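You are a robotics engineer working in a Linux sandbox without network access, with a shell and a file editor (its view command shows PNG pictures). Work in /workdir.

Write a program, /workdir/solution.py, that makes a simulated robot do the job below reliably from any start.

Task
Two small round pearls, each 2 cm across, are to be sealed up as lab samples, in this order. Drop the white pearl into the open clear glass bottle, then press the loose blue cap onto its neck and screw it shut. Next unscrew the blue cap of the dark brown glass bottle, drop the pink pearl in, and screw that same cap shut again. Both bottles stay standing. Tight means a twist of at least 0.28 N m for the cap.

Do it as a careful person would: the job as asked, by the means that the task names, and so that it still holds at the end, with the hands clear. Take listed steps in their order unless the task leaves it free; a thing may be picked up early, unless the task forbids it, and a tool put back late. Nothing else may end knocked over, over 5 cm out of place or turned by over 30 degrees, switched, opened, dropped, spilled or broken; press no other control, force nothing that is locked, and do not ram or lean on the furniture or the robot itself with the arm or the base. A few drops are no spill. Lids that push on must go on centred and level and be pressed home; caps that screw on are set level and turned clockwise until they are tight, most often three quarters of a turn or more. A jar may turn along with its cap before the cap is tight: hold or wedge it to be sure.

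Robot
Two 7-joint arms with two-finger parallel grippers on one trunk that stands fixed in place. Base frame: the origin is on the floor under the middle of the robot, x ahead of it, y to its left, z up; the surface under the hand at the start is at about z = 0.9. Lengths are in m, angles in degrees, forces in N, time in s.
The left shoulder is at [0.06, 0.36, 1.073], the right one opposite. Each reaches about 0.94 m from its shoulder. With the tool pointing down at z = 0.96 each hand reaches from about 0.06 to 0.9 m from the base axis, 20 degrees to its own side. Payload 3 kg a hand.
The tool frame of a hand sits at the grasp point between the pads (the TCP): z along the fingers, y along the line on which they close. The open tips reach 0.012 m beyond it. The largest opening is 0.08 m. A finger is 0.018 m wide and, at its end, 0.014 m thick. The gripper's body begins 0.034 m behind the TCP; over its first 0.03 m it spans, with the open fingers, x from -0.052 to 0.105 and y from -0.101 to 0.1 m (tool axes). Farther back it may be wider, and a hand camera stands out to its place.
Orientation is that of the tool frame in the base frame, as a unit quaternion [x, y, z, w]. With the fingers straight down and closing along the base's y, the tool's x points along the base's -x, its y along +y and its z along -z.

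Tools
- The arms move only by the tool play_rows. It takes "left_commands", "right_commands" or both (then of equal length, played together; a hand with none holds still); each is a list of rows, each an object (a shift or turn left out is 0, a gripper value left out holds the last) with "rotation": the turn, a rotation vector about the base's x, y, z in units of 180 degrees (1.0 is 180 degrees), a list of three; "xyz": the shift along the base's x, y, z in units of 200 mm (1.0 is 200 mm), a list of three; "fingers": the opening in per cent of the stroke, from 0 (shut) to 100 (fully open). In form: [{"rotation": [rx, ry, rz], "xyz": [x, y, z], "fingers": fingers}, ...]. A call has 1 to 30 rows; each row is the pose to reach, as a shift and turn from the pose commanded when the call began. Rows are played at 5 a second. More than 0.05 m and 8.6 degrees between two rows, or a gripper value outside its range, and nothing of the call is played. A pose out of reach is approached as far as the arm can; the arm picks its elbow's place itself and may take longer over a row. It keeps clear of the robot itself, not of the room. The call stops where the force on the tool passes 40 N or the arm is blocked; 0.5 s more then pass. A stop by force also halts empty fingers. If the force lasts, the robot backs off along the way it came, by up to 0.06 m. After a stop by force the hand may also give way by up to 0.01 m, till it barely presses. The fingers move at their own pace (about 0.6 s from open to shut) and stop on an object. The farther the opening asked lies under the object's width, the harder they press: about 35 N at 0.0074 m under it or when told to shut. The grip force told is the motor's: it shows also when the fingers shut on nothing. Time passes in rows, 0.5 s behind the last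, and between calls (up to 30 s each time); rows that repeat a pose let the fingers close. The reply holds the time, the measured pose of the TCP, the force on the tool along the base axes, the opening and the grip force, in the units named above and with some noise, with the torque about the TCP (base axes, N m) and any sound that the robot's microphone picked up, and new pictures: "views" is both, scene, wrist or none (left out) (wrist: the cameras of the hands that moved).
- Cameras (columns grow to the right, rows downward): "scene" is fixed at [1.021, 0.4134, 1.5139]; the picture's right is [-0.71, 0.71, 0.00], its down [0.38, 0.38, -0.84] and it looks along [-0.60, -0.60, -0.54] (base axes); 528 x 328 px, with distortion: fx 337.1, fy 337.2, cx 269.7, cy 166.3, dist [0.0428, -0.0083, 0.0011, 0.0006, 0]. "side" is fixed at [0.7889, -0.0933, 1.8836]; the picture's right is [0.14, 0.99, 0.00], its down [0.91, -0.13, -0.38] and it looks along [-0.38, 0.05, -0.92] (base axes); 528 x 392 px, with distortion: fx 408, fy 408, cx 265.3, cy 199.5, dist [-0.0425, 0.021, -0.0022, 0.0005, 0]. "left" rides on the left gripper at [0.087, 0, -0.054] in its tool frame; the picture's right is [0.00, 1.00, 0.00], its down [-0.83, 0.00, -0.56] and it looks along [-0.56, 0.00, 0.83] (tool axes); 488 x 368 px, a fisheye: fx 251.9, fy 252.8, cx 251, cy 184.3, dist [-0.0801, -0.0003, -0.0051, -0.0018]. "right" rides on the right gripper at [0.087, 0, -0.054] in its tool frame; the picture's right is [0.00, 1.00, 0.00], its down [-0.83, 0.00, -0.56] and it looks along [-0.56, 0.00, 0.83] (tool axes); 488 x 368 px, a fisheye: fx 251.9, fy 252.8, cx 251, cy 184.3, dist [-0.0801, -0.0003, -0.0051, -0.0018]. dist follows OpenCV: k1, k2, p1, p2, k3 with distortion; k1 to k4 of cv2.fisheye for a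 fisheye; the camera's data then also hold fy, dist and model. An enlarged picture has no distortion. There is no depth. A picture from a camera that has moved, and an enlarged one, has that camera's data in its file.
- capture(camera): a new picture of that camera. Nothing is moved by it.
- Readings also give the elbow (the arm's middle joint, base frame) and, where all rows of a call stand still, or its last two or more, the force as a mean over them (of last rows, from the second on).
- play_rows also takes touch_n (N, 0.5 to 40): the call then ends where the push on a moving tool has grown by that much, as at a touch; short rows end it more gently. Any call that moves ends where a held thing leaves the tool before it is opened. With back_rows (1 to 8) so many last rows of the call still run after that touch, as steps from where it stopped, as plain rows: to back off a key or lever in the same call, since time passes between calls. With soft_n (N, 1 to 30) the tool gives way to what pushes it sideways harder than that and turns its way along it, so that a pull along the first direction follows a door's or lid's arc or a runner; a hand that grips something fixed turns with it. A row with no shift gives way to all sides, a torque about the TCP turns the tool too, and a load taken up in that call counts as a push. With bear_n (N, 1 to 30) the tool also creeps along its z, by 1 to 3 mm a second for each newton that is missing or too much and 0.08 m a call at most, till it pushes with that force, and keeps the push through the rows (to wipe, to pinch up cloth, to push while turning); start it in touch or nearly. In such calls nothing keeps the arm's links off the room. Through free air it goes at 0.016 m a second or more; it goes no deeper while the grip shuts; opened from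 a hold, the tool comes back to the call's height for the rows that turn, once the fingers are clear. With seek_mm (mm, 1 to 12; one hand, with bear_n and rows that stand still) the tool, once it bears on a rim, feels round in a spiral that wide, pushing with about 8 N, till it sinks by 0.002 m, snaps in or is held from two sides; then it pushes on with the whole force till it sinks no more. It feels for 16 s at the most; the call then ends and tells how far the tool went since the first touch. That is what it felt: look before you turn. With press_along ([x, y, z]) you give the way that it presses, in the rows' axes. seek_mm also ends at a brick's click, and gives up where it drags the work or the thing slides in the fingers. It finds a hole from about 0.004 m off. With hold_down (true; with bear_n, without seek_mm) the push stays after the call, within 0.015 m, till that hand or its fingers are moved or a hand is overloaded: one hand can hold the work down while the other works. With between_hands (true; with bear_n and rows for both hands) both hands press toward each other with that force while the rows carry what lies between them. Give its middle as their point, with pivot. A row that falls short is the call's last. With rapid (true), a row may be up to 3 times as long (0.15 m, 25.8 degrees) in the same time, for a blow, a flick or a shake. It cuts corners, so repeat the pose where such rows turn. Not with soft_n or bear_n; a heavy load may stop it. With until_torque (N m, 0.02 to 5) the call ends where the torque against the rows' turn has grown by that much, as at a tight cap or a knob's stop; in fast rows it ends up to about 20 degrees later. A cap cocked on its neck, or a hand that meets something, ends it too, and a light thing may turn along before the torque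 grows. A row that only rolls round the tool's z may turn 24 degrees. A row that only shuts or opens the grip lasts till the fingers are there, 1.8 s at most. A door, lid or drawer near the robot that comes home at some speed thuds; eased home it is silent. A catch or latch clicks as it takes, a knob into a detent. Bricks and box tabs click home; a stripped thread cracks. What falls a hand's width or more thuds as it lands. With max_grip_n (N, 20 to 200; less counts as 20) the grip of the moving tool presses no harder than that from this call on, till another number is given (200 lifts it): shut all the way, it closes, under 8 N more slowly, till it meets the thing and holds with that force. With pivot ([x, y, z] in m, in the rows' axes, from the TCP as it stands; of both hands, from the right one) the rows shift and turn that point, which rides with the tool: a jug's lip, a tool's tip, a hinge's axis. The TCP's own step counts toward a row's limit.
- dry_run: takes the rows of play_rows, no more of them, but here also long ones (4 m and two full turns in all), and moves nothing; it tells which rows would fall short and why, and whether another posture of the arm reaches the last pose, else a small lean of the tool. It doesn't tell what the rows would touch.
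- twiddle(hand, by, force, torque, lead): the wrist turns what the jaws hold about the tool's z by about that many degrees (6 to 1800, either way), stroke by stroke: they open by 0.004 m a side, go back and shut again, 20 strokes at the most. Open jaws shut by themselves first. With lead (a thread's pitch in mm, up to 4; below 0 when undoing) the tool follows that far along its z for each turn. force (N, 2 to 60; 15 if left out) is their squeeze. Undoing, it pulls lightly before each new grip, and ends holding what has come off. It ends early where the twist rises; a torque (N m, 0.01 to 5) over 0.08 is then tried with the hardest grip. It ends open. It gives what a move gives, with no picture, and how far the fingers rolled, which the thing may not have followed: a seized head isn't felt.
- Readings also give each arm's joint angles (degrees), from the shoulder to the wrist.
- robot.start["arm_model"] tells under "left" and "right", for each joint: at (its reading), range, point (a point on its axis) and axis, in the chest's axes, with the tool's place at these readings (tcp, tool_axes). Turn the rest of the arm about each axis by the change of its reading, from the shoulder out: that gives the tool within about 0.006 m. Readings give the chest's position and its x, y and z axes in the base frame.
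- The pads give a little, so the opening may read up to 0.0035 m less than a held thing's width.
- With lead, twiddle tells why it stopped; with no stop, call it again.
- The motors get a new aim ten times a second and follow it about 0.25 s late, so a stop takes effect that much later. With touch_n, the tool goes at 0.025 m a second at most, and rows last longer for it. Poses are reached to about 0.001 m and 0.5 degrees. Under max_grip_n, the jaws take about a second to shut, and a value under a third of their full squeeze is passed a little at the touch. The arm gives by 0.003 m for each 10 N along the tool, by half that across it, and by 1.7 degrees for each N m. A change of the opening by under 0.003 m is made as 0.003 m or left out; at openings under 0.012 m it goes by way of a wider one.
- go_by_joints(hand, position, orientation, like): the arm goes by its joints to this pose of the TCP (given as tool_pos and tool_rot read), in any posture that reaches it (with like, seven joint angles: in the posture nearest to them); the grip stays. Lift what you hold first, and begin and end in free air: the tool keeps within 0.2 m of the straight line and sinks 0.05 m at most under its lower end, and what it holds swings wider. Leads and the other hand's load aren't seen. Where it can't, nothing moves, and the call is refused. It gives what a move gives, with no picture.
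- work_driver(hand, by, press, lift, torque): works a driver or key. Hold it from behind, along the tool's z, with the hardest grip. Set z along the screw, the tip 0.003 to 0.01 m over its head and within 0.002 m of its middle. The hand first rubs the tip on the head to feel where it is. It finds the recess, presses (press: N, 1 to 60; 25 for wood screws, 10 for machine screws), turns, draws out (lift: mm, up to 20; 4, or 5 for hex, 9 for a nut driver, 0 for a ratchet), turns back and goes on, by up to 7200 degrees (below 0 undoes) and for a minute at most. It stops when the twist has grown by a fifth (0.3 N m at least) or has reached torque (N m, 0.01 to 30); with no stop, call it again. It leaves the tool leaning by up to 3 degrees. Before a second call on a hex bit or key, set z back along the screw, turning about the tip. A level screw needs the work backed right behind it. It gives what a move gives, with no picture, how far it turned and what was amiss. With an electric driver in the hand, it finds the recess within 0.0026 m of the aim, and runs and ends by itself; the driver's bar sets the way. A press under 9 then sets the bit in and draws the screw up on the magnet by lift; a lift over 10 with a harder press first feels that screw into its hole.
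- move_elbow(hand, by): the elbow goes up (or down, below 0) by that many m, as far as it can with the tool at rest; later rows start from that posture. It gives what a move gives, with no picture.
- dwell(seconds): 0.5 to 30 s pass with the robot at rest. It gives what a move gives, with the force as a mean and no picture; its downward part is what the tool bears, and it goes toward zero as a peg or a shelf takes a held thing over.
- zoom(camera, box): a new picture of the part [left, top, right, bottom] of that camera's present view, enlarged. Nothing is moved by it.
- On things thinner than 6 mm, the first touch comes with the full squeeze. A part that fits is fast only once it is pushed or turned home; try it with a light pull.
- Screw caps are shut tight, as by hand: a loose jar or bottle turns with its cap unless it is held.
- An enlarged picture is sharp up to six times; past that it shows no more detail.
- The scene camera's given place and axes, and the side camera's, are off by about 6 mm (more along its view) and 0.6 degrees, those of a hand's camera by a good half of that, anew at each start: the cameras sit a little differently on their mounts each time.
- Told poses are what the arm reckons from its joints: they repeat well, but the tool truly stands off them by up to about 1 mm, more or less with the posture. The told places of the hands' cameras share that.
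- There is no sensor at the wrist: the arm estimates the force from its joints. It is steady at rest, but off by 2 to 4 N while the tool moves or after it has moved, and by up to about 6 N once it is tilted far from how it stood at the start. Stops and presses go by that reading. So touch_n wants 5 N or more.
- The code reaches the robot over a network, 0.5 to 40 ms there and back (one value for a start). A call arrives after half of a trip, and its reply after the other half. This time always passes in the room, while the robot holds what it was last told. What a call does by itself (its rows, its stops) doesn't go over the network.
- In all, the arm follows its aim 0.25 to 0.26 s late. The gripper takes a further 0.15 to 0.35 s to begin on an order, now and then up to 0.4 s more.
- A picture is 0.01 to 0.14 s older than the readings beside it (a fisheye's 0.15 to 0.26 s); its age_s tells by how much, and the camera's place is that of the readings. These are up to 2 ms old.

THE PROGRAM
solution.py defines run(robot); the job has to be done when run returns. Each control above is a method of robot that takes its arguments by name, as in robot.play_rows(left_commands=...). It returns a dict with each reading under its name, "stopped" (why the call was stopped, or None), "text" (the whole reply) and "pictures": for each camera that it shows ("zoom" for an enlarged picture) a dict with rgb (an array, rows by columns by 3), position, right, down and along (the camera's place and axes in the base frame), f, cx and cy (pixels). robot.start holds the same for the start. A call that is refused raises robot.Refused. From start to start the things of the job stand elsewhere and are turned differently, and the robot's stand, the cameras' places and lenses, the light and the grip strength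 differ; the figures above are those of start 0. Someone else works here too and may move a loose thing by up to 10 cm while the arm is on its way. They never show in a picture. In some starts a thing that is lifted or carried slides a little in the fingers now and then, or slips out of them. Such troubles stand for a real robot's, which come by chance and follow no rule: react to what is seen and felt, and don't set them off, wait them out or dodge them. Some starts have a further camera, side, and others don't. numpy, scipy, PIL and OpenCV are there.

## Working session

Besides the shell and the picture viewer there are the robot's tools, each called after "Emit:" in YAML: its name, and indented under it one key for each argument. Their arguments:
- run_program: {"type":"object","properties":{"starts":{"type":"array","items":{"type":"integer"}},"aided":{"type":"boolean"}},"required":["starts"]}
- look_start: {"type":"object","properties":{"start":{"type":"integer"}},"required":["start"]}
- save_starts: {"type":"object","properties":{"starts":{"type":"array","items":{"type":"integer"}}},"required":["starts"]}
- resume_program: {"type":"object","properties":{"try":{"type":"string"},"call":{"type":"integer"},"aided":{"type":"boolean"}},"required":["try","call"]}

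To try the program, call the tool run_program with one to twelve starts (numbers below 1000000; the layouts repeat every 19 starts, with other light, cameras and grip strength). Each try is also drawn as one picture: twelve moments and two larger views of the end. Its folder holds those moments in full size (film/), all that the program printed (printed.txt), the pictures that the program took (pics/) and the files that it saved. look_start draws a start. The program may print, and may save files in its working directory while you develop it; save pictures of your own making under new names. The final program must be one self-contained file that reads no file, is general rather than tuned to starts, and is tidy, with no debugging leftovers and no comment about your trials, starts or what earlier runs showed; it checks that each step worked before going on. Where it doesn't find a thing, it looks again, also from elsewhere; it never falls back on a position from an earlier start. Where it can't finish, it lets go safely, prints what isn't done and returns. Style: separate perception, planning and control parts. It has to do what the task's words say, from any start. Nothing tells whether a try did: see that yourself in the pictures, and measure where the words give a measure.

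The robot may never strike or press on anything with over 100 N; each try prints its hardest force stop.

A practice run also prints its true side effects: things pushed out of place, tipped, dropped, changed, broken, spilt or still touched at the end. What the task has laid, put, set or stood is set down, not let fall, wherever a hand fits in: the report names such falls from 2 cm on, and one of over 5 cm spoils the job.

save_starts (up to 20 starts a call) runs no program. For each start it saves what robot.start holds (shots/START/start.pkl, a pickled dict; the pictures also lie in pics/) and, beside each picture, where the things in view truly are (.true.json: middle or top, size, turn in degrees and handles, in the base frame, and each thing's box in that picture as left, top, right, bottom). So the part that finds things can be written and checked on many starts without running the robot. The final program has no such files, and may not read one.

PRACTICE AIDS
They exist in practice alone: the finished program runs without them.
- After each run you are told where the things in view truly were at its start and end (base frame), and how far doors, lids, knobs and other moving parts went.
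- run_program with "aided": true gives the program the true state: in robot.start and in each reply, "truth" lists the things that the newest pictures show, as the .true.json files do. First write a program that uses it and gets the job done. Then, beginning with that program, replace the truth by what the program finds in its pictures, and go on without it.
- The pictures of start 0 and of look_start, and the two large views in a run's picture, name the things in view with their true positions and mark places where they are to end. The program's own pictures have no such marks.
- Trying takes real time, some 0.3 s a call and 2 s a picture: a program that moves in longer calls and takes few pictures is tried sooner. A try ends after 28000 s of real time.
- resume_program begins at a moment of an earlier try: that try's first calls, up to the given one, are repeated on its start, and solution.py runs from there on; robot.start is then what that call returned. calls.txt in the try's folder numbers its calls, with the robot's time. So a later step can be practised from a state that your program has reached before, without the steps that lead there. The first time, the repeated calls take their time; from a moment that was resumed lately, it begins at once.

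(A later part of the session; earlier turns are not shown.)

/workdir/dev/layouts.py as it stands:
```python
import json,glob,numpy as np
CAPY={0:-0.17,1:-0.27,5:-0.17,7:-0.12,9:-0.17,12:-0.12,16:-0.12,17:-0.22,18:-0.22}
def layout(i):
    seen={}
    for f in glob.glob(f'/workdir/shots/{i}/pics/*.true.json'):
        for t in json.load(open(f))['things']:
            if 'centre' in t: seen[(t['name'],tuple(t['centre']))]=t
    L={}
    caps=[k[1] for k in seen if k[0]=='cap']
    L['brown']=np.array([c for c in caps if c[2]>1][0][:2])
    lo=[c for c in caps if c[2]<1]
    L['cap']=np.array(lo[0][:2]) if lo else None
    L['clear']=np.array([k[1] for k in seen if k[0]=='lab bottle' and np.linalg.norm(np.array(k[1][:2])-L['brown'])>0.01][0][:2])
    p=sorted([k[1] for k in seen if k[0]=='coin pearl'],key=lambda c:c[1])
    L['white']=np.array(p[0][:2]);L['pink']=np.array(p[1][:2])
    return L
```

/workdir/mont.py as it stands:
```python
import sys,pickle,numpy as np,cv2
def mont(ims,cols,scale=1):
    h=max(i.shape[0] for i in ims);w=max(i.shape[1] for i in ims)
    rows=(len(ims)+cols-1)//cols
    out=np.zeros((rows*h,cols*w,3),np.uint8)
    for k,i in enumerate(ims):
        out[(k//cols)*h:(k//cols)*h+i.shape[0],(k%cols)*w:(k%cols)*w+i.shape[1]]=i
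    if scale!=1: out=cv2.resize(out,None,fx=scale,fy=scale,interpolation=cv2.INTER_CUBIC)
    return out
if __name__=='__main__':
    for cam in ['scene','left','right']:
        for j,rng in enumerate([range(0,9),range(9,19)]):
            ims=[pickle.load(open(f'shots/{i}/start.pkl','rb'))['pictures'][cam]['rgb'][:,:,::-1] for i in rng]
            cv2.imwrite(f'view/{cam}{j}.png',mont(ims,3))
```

```bash
cd /workdir; cat runs/009_start10/printed.txt | cut -c1-230 | head -48;  python3 -c "
import cv2,glob
from mont import mont
cv2.imwrite('view/a.png',mont([cv2.imread(f) for f in sorted(glob.glob('runs/009_start10/pics/*zoom.png'))],3,0.9))"
```

```text
rows l 1.9 [0.5674, 0.27, 1.1198] yaw -0.0 F [0.1, 1.5, -1.7] T [-0.06, 0.14, 0.06] w 0.0651 g 0.0 q [10, -8, 0, 120, 0, 68, 10] {}
rows l 3.4 [0.5668, 0.2701, 1.0347] yaw -0.0 F [0.2, 0.9, -1.2] T [-0.08, 0.2, 0.07] w 0.0651 g 0.2 q [10, -3, 0, 128, 0, 55, 10] {}
rows l 4.9 [0.5672, 0.2704, 1.0358] yaw -0.0 F [0.0, 0.8, 0.2] T [-0.07, 0.15, 0.03] w 0.0468 g 28.3 q [10, -3, 0, 128, 0, 55, 10] {}
yaw -0.0 1.0357 F 15.2 TzL -0.01 TzR 0.0 0.0468 0.08 [('lab', [0.567, 0.27, 0.968], 93.0), ('cap', [0.567, 0.27, 1.029], 93.0)] None None
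yaw 5.7 1.0359 F 14.0 TzL 0.06 TzR 0.01 0.0468 0.08 [('lab', [0.567, 0.268, 0.968], 98.0), ('cap', [0.567, 0.268, 1.029], 98.0)] None None
yaw 11.9 1.0356 F 13.1 TzL -0.11 TzR 0.0 0.0468 0.08 [('lab', [0.568, 0.268, 0.968], 105.0), ('cap', [0.568, 0.268, 1.029], 105.0)] None None
yaw 18.1 1.0357 F 14.8 TzL 0.08 TzR -0.02 0.0468 0.08 [('lab', [0.568, 0.27, 0.968], 111.0), ('cap', [0.568, 0.27, 1.029], 111.0)] None None
yaw 23.8 1.0357 F 13.4 TzL 0.11 TzR -0.03 0.0468 0.08 [('lab', [0.568, 0.27, 0.968], 116.0), ('cap', [0.568, 0.27, 1.029], 117.0)] None None
yaw 18.1 1.0357 F 15.1 TzL 0.19 TzR -0.02 0.0468 0.08 [('lab', [0.568, 0.27, 0.968], 111.0), ('cap', [0.568, 0.27, 1.029], 111.0)] None None
yaw 12.1 1.0357 F 14.2 TzL 0.11 TzR -0.01 0.0468 0.08 [('lab', [0.568, 0.269, 0.968], 105.0), ('cap', [0.568, 0.269, 1.029], 105.0)] None None
yaw 6.3 1.0357 F 14.7 TzL 0.16 TzR -0.01 0.0468 0.08 [('lab', [0.568, 0.269, 0.968], 99.0), ('cap', [0.568, 0.269, 1.029], 99.0)] None None
yaw 0.2 1.0357 F 14.1 TzL 0.19 TzR -0.01 0.0468 0.08 [('lab', [0.568, 0.269, 0.968], 93.0), ('cap', [0.568, 0.269, 1.029], 93.0)] None None
yaw 0.1 1.0356 F 1.0 TzL 0.07 TzR -0.01 0.0468 0.08 [('lab', [0.567, 0.269, 0.968], 93.0), ('cap', [0.567, 0.269, 1.029], 93.0)] None None
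hold posture [ 29.  44.  23.  90. 134.  39.  19.] 0.9207606286772102
[ 20.  15.  29. 103. 122.  32.  43.]
joints r 23.0 [0.5479, 0.1986, 1.1832] yaw -105.1 F [2.2, 1.0, 0.5] T [-0.27, -0.2, 0.41] w 0.08 g 0.1 q [22, 15, 26, 103, 123, 32, 44] {}
rows r 25.1 [0.5472, 0.1989, 0.9635] yaw -104.9 F [0.4, 0.4, 1.7] T [-0.09, -0.21, 0.24] w 0.08 g 0.1 q [21, 35, 25, 106, 134, 46, 17] {}
   truth lab bottle [0.567, 0.27, 0.968] 93.0 0
   truth cap [0.567, 0.27, 1.029] 93.0 0
rows r 28.4 [0.5656, 0.266, 0.9569] yaw -105.0 F [2.8, 1.5, 1.8] T [-0.25, -0.13, 0.45] w 0.08 g 0.1 q [27, 45, 25, 90, 133, 38, 18] {}
rows r 29.1 [0.5669, 0.2661, 0.9584] yaw -105.0 F [1.6, 2.1, 0.9] T [-0.15, -0.22, 0.27] w 0.08 g 0.0 q [27, 45, 25, 90, 133, 38, 18] {}
rows r 30.8 [0.5668, 0.266, 0.9585] yaw -105.0 F [2.0, 2.5, 1.1] T [-0.17, -0.23, 0.3] w 0.0679 g 28.0 q [27, 45, 25, 90, 133, 38, 18] {}
   truth lab bottle [0.569, 0.269, 0.968] 92.0 0
   truth cap [0.569, 0.269, 1.029] 92.0 0
rows l 35.0 [0.5669, 0.27, 1.1503] yaw -140.2 F [0.2, 0.1, -0.2] T [0.07, 0.13, 0.05] w 0.0647 g 0.1 q [20, -8, -9, 116, -2, 72, -129] {}
rows l 36.7 [0.5674, 0.2705, 1.0341] yaw -140.0 F [1.9, 0.4, -0.9] T [0.1, 0.2, -0.02] w 0.0647 g 0.1 q [19, -3, -9, 128, -1, 55, -130] {}
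rows l 38.7 [0.5677, 0.2701, 1.0343] yaw -140.1 F [4.4, -1.7, -0.2] T [0.05, 0.3, -0.02] w 0.046 g 27.9 q [19, -3, -9, 128, -1, 55, -130] {}
   truth lab bottle [0.568, 0.269, 0.968] 92.0 0
   truth cap [0.568, 0.27, 1.029] 92.0 0
yaw -130.5 1.0344 F -1.0 TzL -0.43 TzR 0.67 0.046 0.0679 [('lab', [0.568, 0.269, 0.968], 93.0), ('cap', [0.568, 0.27, 1.029], 102.0)] None None
yaw -120.1 1.0345 F -1.3 TzL -0.15 TzR 0.51 0.046 0.0679 [('lab', [0.568, 0.27, 0.968], 93.0), ('cap', [0.568, 0.27, 1.029], 112.0)] None None
yaw -109.8 1.0346 F 0.8 TzL 0.04 TzR 0.34 0.046 0.0679 [('lab', [0.568, 0.27, 0.968], 92.0), ('cap', [0.568, 0.27, 1.029], 122.0)] None None
yaw -99.8 1.0347 F -0.5 TzL 0.01 TzR 0.21 0.046 0.0679 [('lab', [0.568, 0.27, 0.968], 92.0), ('cap', [0.568, 0.27, 1.029], 132.0)] None None
yaw -90.2 1.0348 F -1.2 TzL 0.03 TzR 0.18 0.046 0.0679 [('lab', [0.568, 0.27, 0.968], 92.0), ('cap', [0.567, 0.27, 1.029], 142.0)] None None
yaw -80.2 1.0349 F -1.1 TzL 0.03 TzR 0.29 0.046 0.0679 [('lab', [0.568, 0.27, 0.968], 92.0), ('cap', [0.568, 0.27, 1.029], 152.0)] None None
yaw -69.8 1.035 F -0.6 TzL -0.05 TzR 0.25 0.046 0.0679 [('lab', [0.568, 0.27, 0.968], 92.0), ('cap', [0.567, 0.27, 1.03], 162.0)] None None
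yaw -70.5 1.0359 F 1.3 TzL -0.01 TzR 0.35 0.0464 0.0679 [('lab', [0.568, 0.27, 0.968], 92.0), ('cap', [0.567, 0.27, 1.03], -128.0)] None None
yaw -70.5 1.0359 F -2.9 TzL -0.01 TzR 0.34 0.0464 0.0679 [('lab', [0.568, 0.27, 0.968], 92.0), ('cap', [0.567, 0.27, 1.03], -128.0)] None None
yaw -70.5 1.0359 F 0.7 TzL -0.01 TzR 0.33 0.0464 0.0679 [('lab', [0.568, 0.27, 0.968], 92.0), ('cap', [0.567, 0.27, 1.03], -128.0)] None None
yaw -70.0 1.0365 F -0.6 TzL -0.06 TzR 0.45 0.0472 0.0679 [('lab', [0.568, 0.27, 0.968], 92.0), ('cap', [0.568, 0.27, 1.031], -58.0)] None None
yaw -70.0 1.0367 F -3.7 TzL 0.06 TzR 0.36 0.0472 0.0679 [('lab', [0.568, 0.27, 0.968], 92.0), ('cap', [0.567, 0.27, 1.031], -58.0)] None None
yaw -70.0 1.0365 F -1.4 TzL 0.07 TzR 0.31 0.0472 0.0679 [('lab', [0.568, 0.27, 0.968], 92.0), ('cap', [0.567, 0.27, 1.031], -58.0)] None None
yaw -70.0 1.0389 F 1.8 TzL 0.07 TzR 0.39 0.0464 0.0679 [('lab', [0.568, 0.269, 0.968], 92.0), ('cap', [0.567, 0.27, 1.032], 11.0)] None None
yaw -70.0 1.0389 F -0.9 TzL 0.11 TzR 0.47 0.0464 0.0679 [('lab', [0.568, 0.27, 0.968], 92.0), ('cap', [0.567, 0.27, 1.032], 11.0)] None None
yaw -70.0 1.0389 F 3.8 TzL 0.03 TzR 0.43 0.0464 0.0679 [('lab', [0.568, 0.27, 0.968], 92.0), ('cap', [0.567, 0.27, 1.032], 11.0)] None None
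yaw -70.0 1.0369 F 0.1 TzL -0.01 TzR 0.5 0.0464 0.0675 [('lab', [0.568, 0.27, 0.968], 92.0), ('cap', [0.567, 0.27, 1.033], 81.0)] None None
yaw -70.0 1.0374 F -3.0 TzL -0.01 TzR 0.39 0.0464 0.0675 [('lab', [0.567, 0.27, 0.969], 92.0), ('cap', [0.567, 0.27, 1.033], 81.0)] None None
yaw -69.9 1.0372 F 1.5 TzL -0.01 TzR 0.47 0.0464 0.0675 [('lab', [0.568, 0.27, 0.968], 92.0), ('cap', [0.567, 0.271, 1.033], 81.0)] None None
```

View /workdir/view/a.png

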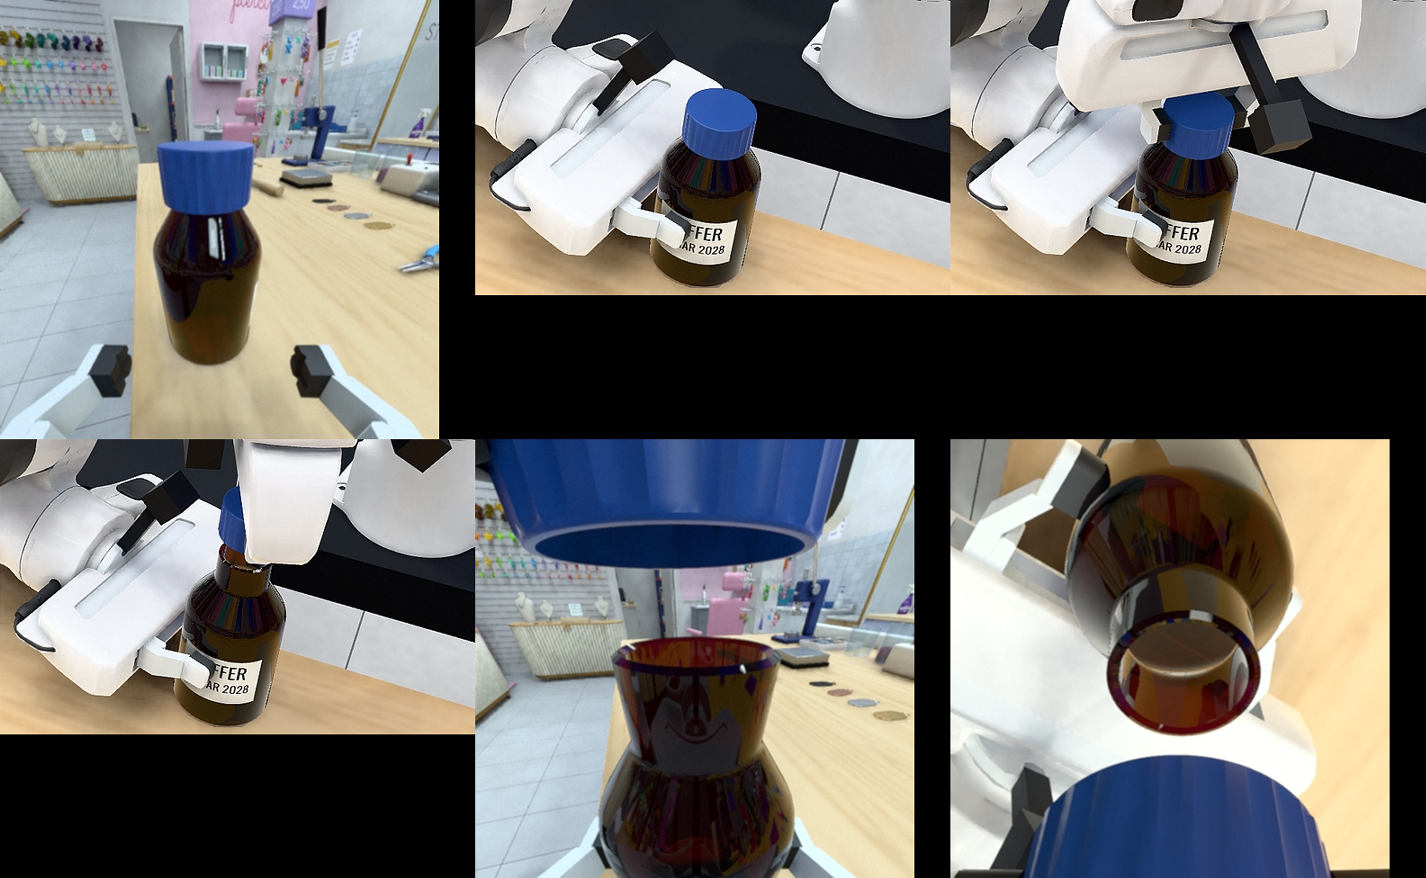

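Emit:
save_starts:
  starts: [19,20,21,22,23,24,25,26,27,28,29,30,31,32,33,34,35,36,37]

```text
shots/19: start.pkl, pics/000_scene.true.json, pics/000_right.true.json, pics/000_left.true.json, pics/000_side.true.json
shots/20: start.pkl, pics/000_scene.true.json, pics/000_right.true.json, pics/000_left.true.json, pics/000_side.true.json
shots/21: start.pkl, pics/000_scene.true.json, pics/000_right.true.json, pics/000_left.true.json, pics/000_side.true.json
shots/22: start.pkl, pics/000_scene.true.json, pics/000_right.true.json, pics/000_left.true.json, pics/000_side.true.json
shots/23: start.pkl, pics/000_scene.true.json, pics/000_right.true.json, pics/000_left.true.json, pics/000_side.true.json
shots/24: start.pkl, pics/000_scene.true.json, pics/000_right.true.json, pics/000_left.true.json, pics/000_side.true.json
shots/25: start.pkl, pics/000_scene.true.json, pics/000_right.true.json, pics/000_left.true.json, pics/000_side.true.json
shots/26: start.pkl, pics/000_scene.true.json, pics/000_right.true.json, pics/000_left.true.json, pics/000_side.true.json
shots/27: start.pkl, pics/000_scene.true.json, pics/000_right.true.json, pics/000_left.true.json, pics/000_side.true.json
shots/28: start.pkl, pics/000_scene.true.json, pics/000_right.true.json, pics/000_left.true.json, pics/000_side.true.json
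shots/29: start.pkl, pics/000_scene.true.json, pics/000_right.true.json, pics/000_left.true.json, pics/000_side.true.json
shots/30: start.pkl, pics/000_scene.true.json, pics/000_right.true.json, pics/000_left.true.json, pics/000_side.true.json
shots/31: start.pkl, pics/000_scene.true.json, pics/000_right.true.json, pics/000_left.true.json, pics/000_side.true.json
shots/32: start.pkl, pics/000_scene.true.json, pics/000_right.true.json, pics/000_left.true.json, pics/000_side.true.json
shots/33: start.pkl, pics/000_scene.true.json, pics/000_right.true.json, pics/000_left.true.json, pics/000_side.true.json
shots/34: start.pkl, pics/000_scene.true.json, pics/000_right.true.json, pics/000_left.true.json, pics/000_side.true.json
shots/35: start.pkl, pics/000_scene.true.json, pics/000_right.true.json, pics/000_left.true.json, pics/000_side.true.json
shots/36: start.pkl, pics/000_scene.true.json, pics/000_right.true.json, pics/000_left.true.json, pics/000_side.true.json
shots/37: start.pkl, pics/000_scene.true.json, pics/000_right.true.json, pics/000_left.true.json, pics/000_side.true.json
```

Emit:
save_starts:
  starts: [38,39,40,41,42,43,44,45,46,47,48,49,50,51,52,53,54,55,56]

```text
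shots/38: start.pkl, pics/000_scene.true.json, pics/000_right.true.json, pics/000_left.true.json, pics/000_side.true.json
shots/39: start.pkl, pics/000_scene.true.json, pics/000_right.true.json, pics/000_left.true.json, pics/000_side.true.json
shots/40: start.pkl, pics/000_scene.true.json, pics/000_right.true.json, pics/000_left.true.json, pics/000_side.true.json
shots/41: start.pkl, pics/000_scene.true.json, pics/000_right.true.json, pics/000_left.true.json, pics/000_side.true.json
shots/42: start.pkl, pics/000_scene.true.json, pics/000_right.true.json, pics/000_left.true.json, pics/000_side.true.json
shots/43: start.pkl, pics/000_scene.true.json, pics/000_right.true.json, pics/000_left.true.json, pics/000_side.true.json
shots/44: start.pkl, pics/000_scene.true.json, pics/000_right.true.json, pics/000_left.true.json, pics/000_side.true.json
shots/45: start.pkl, pics/000_scene.true.json, pics/000_right.true.json, pics/000_left.true.json, pics/000_side.true.json
shots/46: start.pkl, pics/000_scene.true.json, pics/000_right.true.json, pics/000_left.true.json, pics/000_side.true.json
shots/47: start.pkl, pics/000_scene.true.json, pics/000_right.true.json, pics/000_left.true.json, pics/000_side.true.json
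shots/48: start.pkl, pics/000_scene.true.json, pics/000_right.true.json, pics/000_left.true.json, pics/000_side.true.json
shots/49: start.pkl, pics/000_scene.true.json, pics/000_right.true.json, pics/000_left.true.json, pics/000_side.true.json
shots/50: start.pkl, pics/000_scene.true.json, pics/000_right.true.json, pics/000_left.true.json, pics/000_side.true.json
shots/51: start.pkl, pics/000_scene.true.json, pics/000_right.true.json, pics/000_left.true.json, pics/000_side.true.json
shots/52: start.pkl, pics/000_scene.true.json, pics/000_right.true.json, pics/000_left.true.json, pics/000_side.true.json
shots/53: start.pkl, pics/000_scene.true.json, pics/000_right.true.json, pics/000_left.true.json, pics/000_side.true.json
shots/54: start.pkl, pics/000_scene.true.json, pics/000_right.true.json, pics/000_left.true.json, pics/000_side.true.json
shots/55: start.pkl, pics/000_scene.true.json, pics/000_right.true.json, pics/000_left.true.json, pics/000_side.true.json
shots/56: start.pkl, pics/000_scene.true.json, pics/000_right.true.json, pics/000_left.true.json, pics/000_side.true.json
```

Emit:
save_starts:
  starts: [57,58,59,60,61,62,63,64,65,66,67,68,69,70,71,72,73,74,75]

```text
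shots/57: start.pkl, pics/000_scene.true.json, pics/000_right.true.json, pics/000_left.true.json, pics/000_side.true.json
shots/58: start.pkl, pics/000_scene.true.json, pics/000_right.true.json, pics/000_left.true.json, pics/000_side.true.json
shots/59: start.pkl, pics/000_scene.true.json, pics/000_right.true.json, pics/000_left.true.json, pics/000_side.true.json
shots/60: start.pkl, pics/000_scene.true.json, pics/000_right.true.json, pics/000_left.true.json, pics/000_side.true.json
shots/61: start.pkl, pics/000_scene.true.json, pics/000_right.true.json, pics/000_left.true.json, pics/000_side.true.json
shots/62: start.pkl, pics/000_scene.true.json, pics/000_right.true.json, pics/000_left.true.json, pics/000_side.true.json
shots/63: start.pkl, pics/000_scene.true.json, pics/000_right.true.json, pics/000_left.true.json, pics/000_side.true.json
shots/64: start.pkl, pics/000_scene.true.json, pics/000_right.true.json, pics/000_left.true.json, pics/000_side.true.json
shots/65: start.pkl, pics/000_scene.true.json, pics/000_right.true.json, pics/000_left.true.json, pics/000_side.true.json
shots/66: start.pkl, pics/000_scene.true.json, pics/000_right.true.json, pics/000_left.true.json, pics/000_side.true.json
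shots/67: start.pkl, pics/000_scene.true.json, pics/000_right.true.json, pics/000_left.true.json, pics/000_side.true.json
shots/68: start.pkl, pics/000_scene.true.json, pics/000_right.true.json, pics/000_left.true.json, pics/000_side.true.json
shots/69: start.pkl, pics/000_scene.true.json, pics/000_right.true.json, pics/000_left.true.json, pics/000_side.true.json
shots/70: start.pkl, pics/000_scene.true.json, pics/000_right.true.json, pics/000_left.true.json, pics/000_side.true.json
shots/71: start.pkl, pics/000_scene.true.json, pics/000_right.true.json, pics/000_left.true.json, pics/000_side.true.json
shots/72: start.pkl, pics/000_scene.true.json, pics/000_right.true.json, pics/000_left.true.json, pics/000_side.true.json
shots/73: start.pkl, pics/000_scene.true.json, pics/000_right.true.json, pics/000_left.true.json, pics/000_side.true.json
shots/74: start.pkl, pics/000_scene.true.json, pics/000_right.true.json, pics/000_left.true.json, pics/000_side.true.json
shots/75: start.pkl, pics/000_scene.true.json, pics/000_right.true.json, pics/000_left.true.json, pics/000_side.true.json
```

```bash
cd /workdir/dev; cat > t3.py <<'E'
import pickle,cv2,sys,numpy as np
sys.path.insert(0,'..')
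from mont import mont
from layouts import layout
def project(p,P):
    d=(P-p['position'])@np.array([p['right'],p['down'],p['along']]).T
    x,y,z=np.moveaxis(d,-1,0)
    k=p.get('dist')
    if p.get('model')=='fisheye':
        r=np.hypot(x,y)+1e-9;t=np.arctan2(r,z);s=t*(1+k[0]*t**2+k[1]*t**4+k[2]*t**6+k[3]*t**8)/r
        a,b=x*s,y*s
    else:
        a,b=x/z,y/z
        if k is not None:
            r2=a*a+b*b;s=1+k[0]*r2+k[1]*r2**2+k[4]*r2**3
            a,b=a*s+2*k[2]*a*b+k[3]*(r2+2*a*a),b*s+k[2]*(r2+2*b*b)+2*k[3]*a*b
    return p['cx']+p['f']*a,p['cy']+p.get('fy',p['f'])*b
def ortho(p,z,x0,x1,y0,y1,res):
    Y,X=np.meshgrid(np.arange(y0,y1,res),np.arange(x0,x1,res))
    u,v=project(p,np.stack([X,Y,np.full_like(X,z)],-1))
    return cv2.remap(p['rgb'],u.astype('f4'),v.astype('f4'),cv2.INTER_LINEAR)
if __name__=='__main__':
    for i in [0,19,38,57,3,22,41,60]:
        s=pickle.load(open(f'../shots/{i}/start.pkl','rb')); print(i,list(s['pictures']),layout(i),s['left_tool_pos'],s['pictures']['left']['f'],s['pictures']['scene']['position'])
    print([i for i in range(76) if 'side' not in pickle.load(open(f'../shots/{i}/start.pkl','rb'))['pictures']])
    ims=[]
    for i in [1,17,42,56]:
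        s=pickle.load(open(f'../shots/{i}/start.pkl','rb'))
        for c in ['right','left']: ims.append(ortho(s['pictures'][c],0.906,0.4,1.1,-0.8,0.8,0.002)[:,:,::-1])
    cv2.imwrite('../view/a.png',mont(ims,2))
E
python3 t3.py
```

```text
0 ['scene', 'right', 'left', 'side'] {'brown': array([0.545, 0.092]), 'cap': None, 'clear': array([ 0.639, -0.084]), 'white': array([ 0.678, -0.248]), 'pink': array([0.747, 0.054])} [0.4686, 0.1269, 1.2511] 251.9 [1.021  0.4134 1.5139]
19 ['scene', 'right', 'left', 'side'] {'brown': array([0.545, 0.092]), 'cap': None, 'clear': array([ 0.639, -0.084]), 'white': array([ 0.678, -0.248]), 'pink': array([0.747, 0.054])} [0.4818, 0.2193, 1.304] 251.9 [0.8634 0.3205 1.7563]
38 ['scene', 'right', 'left', 'side'] {'brown': array([0.545, 0.092]), 'cap': None, 'clear': array([ 0.639, -0.084]), 'white': array([ 0.678, -0.248]), 'pink': array([0.747, 0.054])} [0.5185, 0.1465, 1.3175] 251.9 [ 0.9738 -0.5183  1.5955]
57 ['scene', 'right', 'left', 'side'] {'brown': array([0.545, 0.092]), 'cap': array([ 0.71, -0.17]), 'clear': array([ 0.639, -0.084]), 'white': array([ 0.678, -0.248]), 'pink': array([0.747, 0.054])} [0.6327, 0.2944, 1.258] 251.9 [ 0.9466 -0.5833  1.5452]
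3 ['scene', 'right', 'left', 'side'] {'brown': array([0.625, 0.354]), 'cap': array([ 0.71, -0.22]), 'clear': array([ 0.569, -0.324]), 'white': array([ 0.605, -0.115]), 'pink': array([0.651, 0.25 ])} [0.461, 0.1527, 1.3331] 251.9 [0.9144 0.6434 1.6127]
22 ['scene', 'right', 'left', 'side'] {'brown': array([0.625, 0.354]), 'cap': None, 'clear': array([ 0.569, -0.324]), 'white': array([ 0.605, -0.115]), 'pink': array([0.651, 0.25 ])} [0.4793, 0.2516, 1.3291] 251.9 [0.9105 0.5652 1.7047]
41 ['scene', 'right', 'left', 'side'] {'brown': array([0.625, 0.354]), 'cap': array([ 0.71, -0.22]), 'clear': array([ 0.569, -0.324]), 'white': array([ 0.605, -0.115]), 'pink': array([0.651, 0.25 ])} [0.4318, 0.22, 1.3056] 251.9 [0.9683 0.8577 1.9159]
60 ['scene', 'right', 'left', 'side'] {'brown': array([0.625, 0.354]), 'cap': array([ 0.71, -0.22]), 'clear': array([ 0.569, -0.324]), 'white': array([ 0.605, -0.115]), 'pink': array([0.651, 0.25 ])} [0.6041, 0.234, 1.2552] 251.9 [0.9754 0.4769 1.7347]
[]
```

View /workdir/view/a.png

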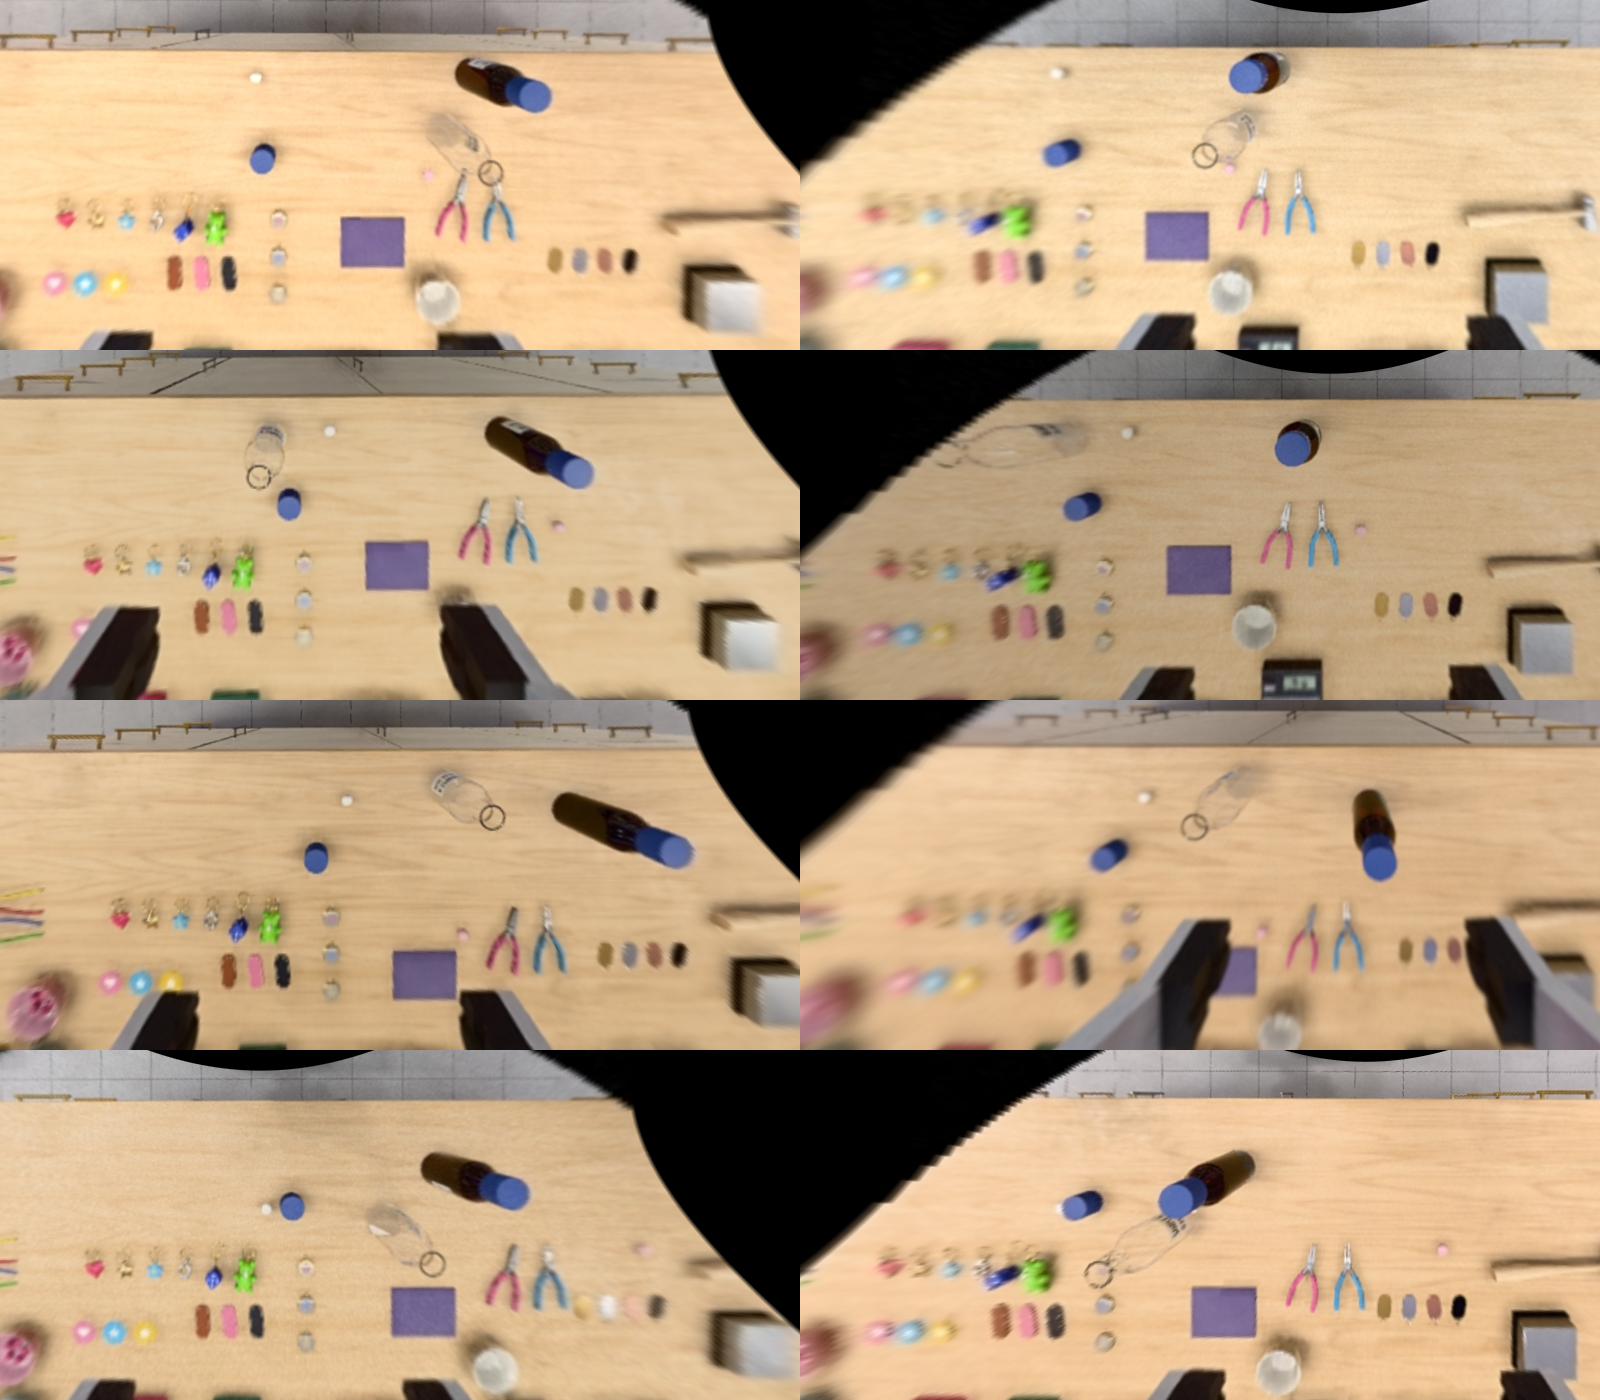

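```bash
cd /workdir; ls; ls dev runs; cat dev/kin.py; cat dev/explib.py
```

```text
dev
grid.py
mont.py
pics
runs
shots
solution.py
start0
view
dev:
e1.py
e2.py
e3.py
explib.py
kin.py
layouts.py
t1.py
t2.py
t3.py

runs:
002_start4
003_start9
004_start10
005_start10
006_start10
007_start10
008_start10
009_start10
import numpy as np
from scipy.spatial.transform import Rotation

UP = np.array([0.0, 0.0, 1.0])

def unit(v):
    v = np.asarray(v, float)
    return v / np.linalg.norm(v, axis=-1, keepdims=True)

def turn(axis, degrees):
    x, y, z = axis
    k = np.array([[0, -z, y], [z, 0, -x], [-y, x, 0]])
    a = np.radians(degrees)[..., None, None]
    return np.eye(3) + np.sin(a) * k + (1 - np.cos(a)) * (k @ k)

def apply(rot, v):
    return np.einsum("...ij,...j->...i", rot, v)

def angle_about(axis, a, b):
    sine = np.cross(a, b) @ axis
    cosine = (a * b).sum(-1) - (a @ axis) * (b @ axis)
    return np.degrees(np.arctan2(sine, cosine))

def two_turns(outer, inner, a, b):
    """Angles (about outer, about inner), both branches stacked, that take a to b; NaN where there are none."""
    a, b = np.broadcast_arrays(unit(a), unit(b))
    cos = outer @ inner
    normal = np.cross(outer, inner)
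    alpha = (b @ outer - cos * (a @ inner)) / (1 - cos ** 2)
    beta = (a @ inner - cos * (b @ outer)) / (1 - cos ** 2)
    rest = (1 - alpha ** 2 - beta ** 2 - 2 * alpha * beta * cos) / (normal @ normal)
    gamma = np.sqrt(np.where(rest >= 0, rest, np.nan))
    flat = alpha[:, None] * outer + beta[:, None] * inner
    between = np.concatenate([flat + gamma[:, None] * normal, flat - gamma[:, None] * normal])
    return angle_about(outer, between, np.tile(b, (2, 1))), angle_about(inner, np.tile(a, (2, 1)), between)

def chain(a, b, radius, step=0.03):
    n = int(np.ceil(np.linalg.norm(np.subtract(b, a)) / step)) + 1
    return np.c_[np.linspace(a, b, n), np.full(n, radius)]

class Arm:
    def __init__(self, start, hand):
        m = start["arm_model"][hand]
        axes, origin = np.array(start["chest axes"], float), np.array(start["chest position"], float)
        self.at = np.array(m["at"], float)
        self.low, self.high = np.array(m["range"], float).T
        self.point = origin + np.array(m["point"]) @ axes
        self.axis = unit(np.array(m["axis"]) @ axes)
        self.tcp = origin + np.array(m["tcp"]) @ axes
        self.rot = Rotation.from_matrix((np.array(m["tool_axes"]) @ axes).T).as_matrix()
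        self.shoulder = self.point[0]
        self._shape()

    def _shape(self):
        s, knee, e, w = self.point[[0, 2, 3, 4]]
        fore = self.axis[4] * np.sign(self.axis[4] @ (w - e))
        side, z = self.axis[5] * np.sign(self.axis[0] @ UP), self.rot[:, 2]
        parts = [
            (0, chain(s - 0.07 * self.axis[1], s + 0.07 * self.axis[1], 0.06, 0.05)),
            (2, chain(s, s + 0.75 * (knee - s), 0.06, 0.05)),
            (2, chain(s + 0.75 * (knee - s), e, 0.065, 0.05)),
            (3, chain(e - 0.055 * self.axis[3], e + 0.055 * self.axis[3], 0.06, 0.04)),
            (3, chain(e, w - 0.3 * fore, 0.065, 0.04)),
            (4, chain(w - 0.3 * fore, w - 0.22 * fore, 0.058, 0.04)),
            (4, chain(w - 0.2 * fore + 0.03 * side, w - 0.1 * fore + 0.08 * side, 0.045)),
            (4, chain(w - 0.1 * fore + 0.085 * side, w + 0.085 * side, 0.042)),
            (4, chain(w + 0.075 * side, w + 0.04 * side, 0.058)),
            (5, chain(w + 0.02 * side, w - 0.005 * side, 0.055)),
            (5, chain(w, self.tcp - 0.21 * z, 0.05)),
            (5, chain(self.tcp - 0.25 * z, self.tcp - 0.14 * z, 0.047, 0.025)),
        ]
        self.link = np.concatenate([np.full(len(p), k) for k, p in parts])
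        self.balls = np.vstack([p for _, p in parts])

    def links(self, q):
        q = np.atleast_2d(q)
        rot, shift = np.tile(np.eye(3), (len(q), 1, 1)), np.zeros((len(q), 3))
        rots, shifts = [], []
        for k in range(7):
            step = turn(self.axis[k], q[:, k] - self.at[k])
            shift = shift + apply(rot, self.point[k] - step @ self.point[k])
            rot = rot @ step
            rots.append(rot)
            shifts.append(shift)
        return np.stack(rots, 1), np.stack(shifts, 1)

    def tool(self, q):
        rots, shifts = self.links(q)
        return rots[:, 6] @ self.tcp + shifts[:, 6], rots[:, 6] @ self.rot

    def body(self, q):
        rots, shifts = self.links(q)
        return apply(rots[:, self.link], self.balls[:, :3]) + shifts[:, self.link]

    def slack(self, q):
        return np.minimum(q - self.low, self.high - q).min(-1)

    def postures(self, pos, rot, step=2.0):
        s, e, w, f = self.point[[0, 3, 4, 6]]
        a = self.axis
        d7 = np.arange(self.low[6], self.high[6], step) - self.at[6]
        whole = rot @ self.rot.T
        r6 = whole @ turn(a[6], -d7)
        wrist = pos + whole @ (f - self.tcp) + r6 @ (w - f)
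        upper, lower = np.linalg.norm(s - e), np.linalg.norm(w - e)
        cos = (upper ** 2 + lower ** 2 - ((wrist - s) ** 2).sum(1)) / (2 * upper * lower)
        near = np.abs(cos) < 1
        d7, r6, wrist = d7[near], r6[near], wrist[near]
        folded = angle_about(a[3], w - e, s - e)
        d4 = folded - np.sign(folded) * np.degrees(np.arccos(cos[near]))
        r4 = turn(a[3], d4)
        seen_from_forearm = apply(r4.transpose(0, 2, 1), s - e) + e - w
        d5, d6 = two_turns(a[4], a[5], apply(r6.transpose(0, 2, 1), s - wrist), seen_from_forearm)
        r3 = np.tile(r6, (2, 1, 1)) @ (np.tile(r4, (2, 1, 1)) @ turn(a[4], d5) @ turn(a[5], d6)).transpose(0, 2, 1)
        d1, d2 = two_turns(a[0], a[1], a[2], r3 @ a[2])
        rest = (turn(a[0], d1) @ turn(a[1], d2)).transpose(0, 2, 1) @ np.tile(r3, (2, 1, 1))
        d3 = angle_about(a[2], a[1], rest @ a[1])
        q = self.at + np.c_[d1, d2, d3, np.tile(d4, 4), np.tile(d5, 2), np.tile(d6, 2), np.tile(d7, 4)]
        q = (q - self.low) % 360 + self.low
        return q[self.slack(q) > 0]
import pickle
DOWN = np.diag([-1.0, 1.0, -1.0])
def down(yaw): return turn(UP, yaw) @ DOWN
def holdpose(c,az,pitch,h=0.957,back=0.007):
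    a=np.radians(az);p=np.radians(pitch)
    f=np.array([np.cos(a),np.sin(a),0]);z=f*np.cos(p)-UP*np.sin(p);x=f*np.sin(p)+UP*np.cos(p)
    return np.r_[c[:2],h]-back*f,np.c_[x,np.cross(z,x),z]
class X:
    def __init__(s,robot):
        s.r=robot; s.last=dict(robot.start); s.log=[]
        s.A={h:Arm(robot.start,h) for h in ('left','right')} if 'arm_model' in robot.start else None
    def pose(s,h): return np.array(s.last[h+'_tool_pos']),Rotation.from_quat(s.last[h+'_tool_rot']).as_matrix()
    def note(s,tag,r,hs):
        s.last.update(r)
        extra={k:v for k,v in r.items() if k not in('text','pictures','truth','time_s') and not k.startswith(('left','right','chest','stops so','stopped in')) and v is not None}
        for h in hs:
            R=s.pose(h)[1]
            print(tag,h[0],r['time_s'],r[h+'_tool_pos'],'yaw %.1f'%np.degrees(np.arctan2(-R[0,1],R[1,1])),'F',r[h+'_wrist_force'],'T',r[h+'_ft_torque'],'w',r[h+'_width'],'g',r[h+'_grasp_force'],'q',np.round(r[h+'_joint angles']).astype(int).tolist(),extra); extra=''
        return r
    def joints(s,h,p,R,like=None):
        kw={} if like is None else {'like':[float(v) for v in like]}
        return s.note('joints',s.r.go_by_joints(hand=h,position=[float(v) for v in p],orientation=Rotation.from_matrix(R).as_quat().tolist(),**kw),[h])
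    def move(s,h,p=None,R=None,step=0.04,ang=8,fingers=None,hold=0,both=False,**kw):
        p0,R0=s.pose(h)
        d=np.zeros(3) if p is None else np.array(p)-p0
        rv=np.zeros(3) if R is None else np.degrees(Rotation.from_matrix(R@R0.T).as_rotvec())
        return s.by(h,d,rv,step,ang,fingers,hold,both,**kw)
    def by(s,h,d=(0,0,0),rv=(0,0,0),step=0.04,ang=8,fingers=None,hold=0,both=False,**kw):
        d=np.array(d,float);rv=np.array(rv,float)
        n=int(max(1,np.ceil(np.linalg.norm(d)/step),np.ceil(np.linalg.norm(rv)/ang)))
        rows=[{'xyz':(d*k/n/0.2).tolist(),'rotation':(rv*k/n/180).tolist()} for k in list(range(1,n+1))+[n]*hold]
        if fingers is not None:
            for r in rows: r['fingers']=fingers/0.08*100
        return s.note('rows',s.r.play_rows(**{h+'_commands':rows},**kw),['left','right'] if both else [h])
    def grip(s,h,w,**kw): return s.by(h,fingers=w,hold=2,**kw)
    def zoomat(s,c,p,half=60):
        pic=s.r.capture(camera=c)['pictures'][c]
        d=np.array(p)-pic['position'];P=np.array([[[d@pic['right'],d@pic['down'],d@pic['along']]]])
        import cv2
        K=np.array([[pic['f'],0,pic['cx']],[0,pic['fy'],pic['cy']],[0,0,1]])
        if pic['model']=='fisheye': u,v=cv2.fisheye.projectPoints(P,np.zeros(3),np.zeros(3),K,pic['dist'])[0].ravel()
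        else: u,v=cv2.projectPoints(P,np.zeros(3),np.zeros(3),K,pic['dist'])[0].ravel()
        H,W=pic['rgb'].shape[:2]
        r=s.r.zoom(camera=c,box=[int(max(0,u-half)),int(max(0,v-half)),int(min(W,u+half)),int(min(H,v+half))])
        for t in r.get('truth',[]):
            if t['name'] in('cap','lab bottle') and 'centre' in t and np.linalg.norm(np.array(t['centre'])[:2]-p[:2])<0.06: print('   truth',t['name'],t['centre'],t['yaw'],t['tilt'])
        return r['pictures']['zoom']
```

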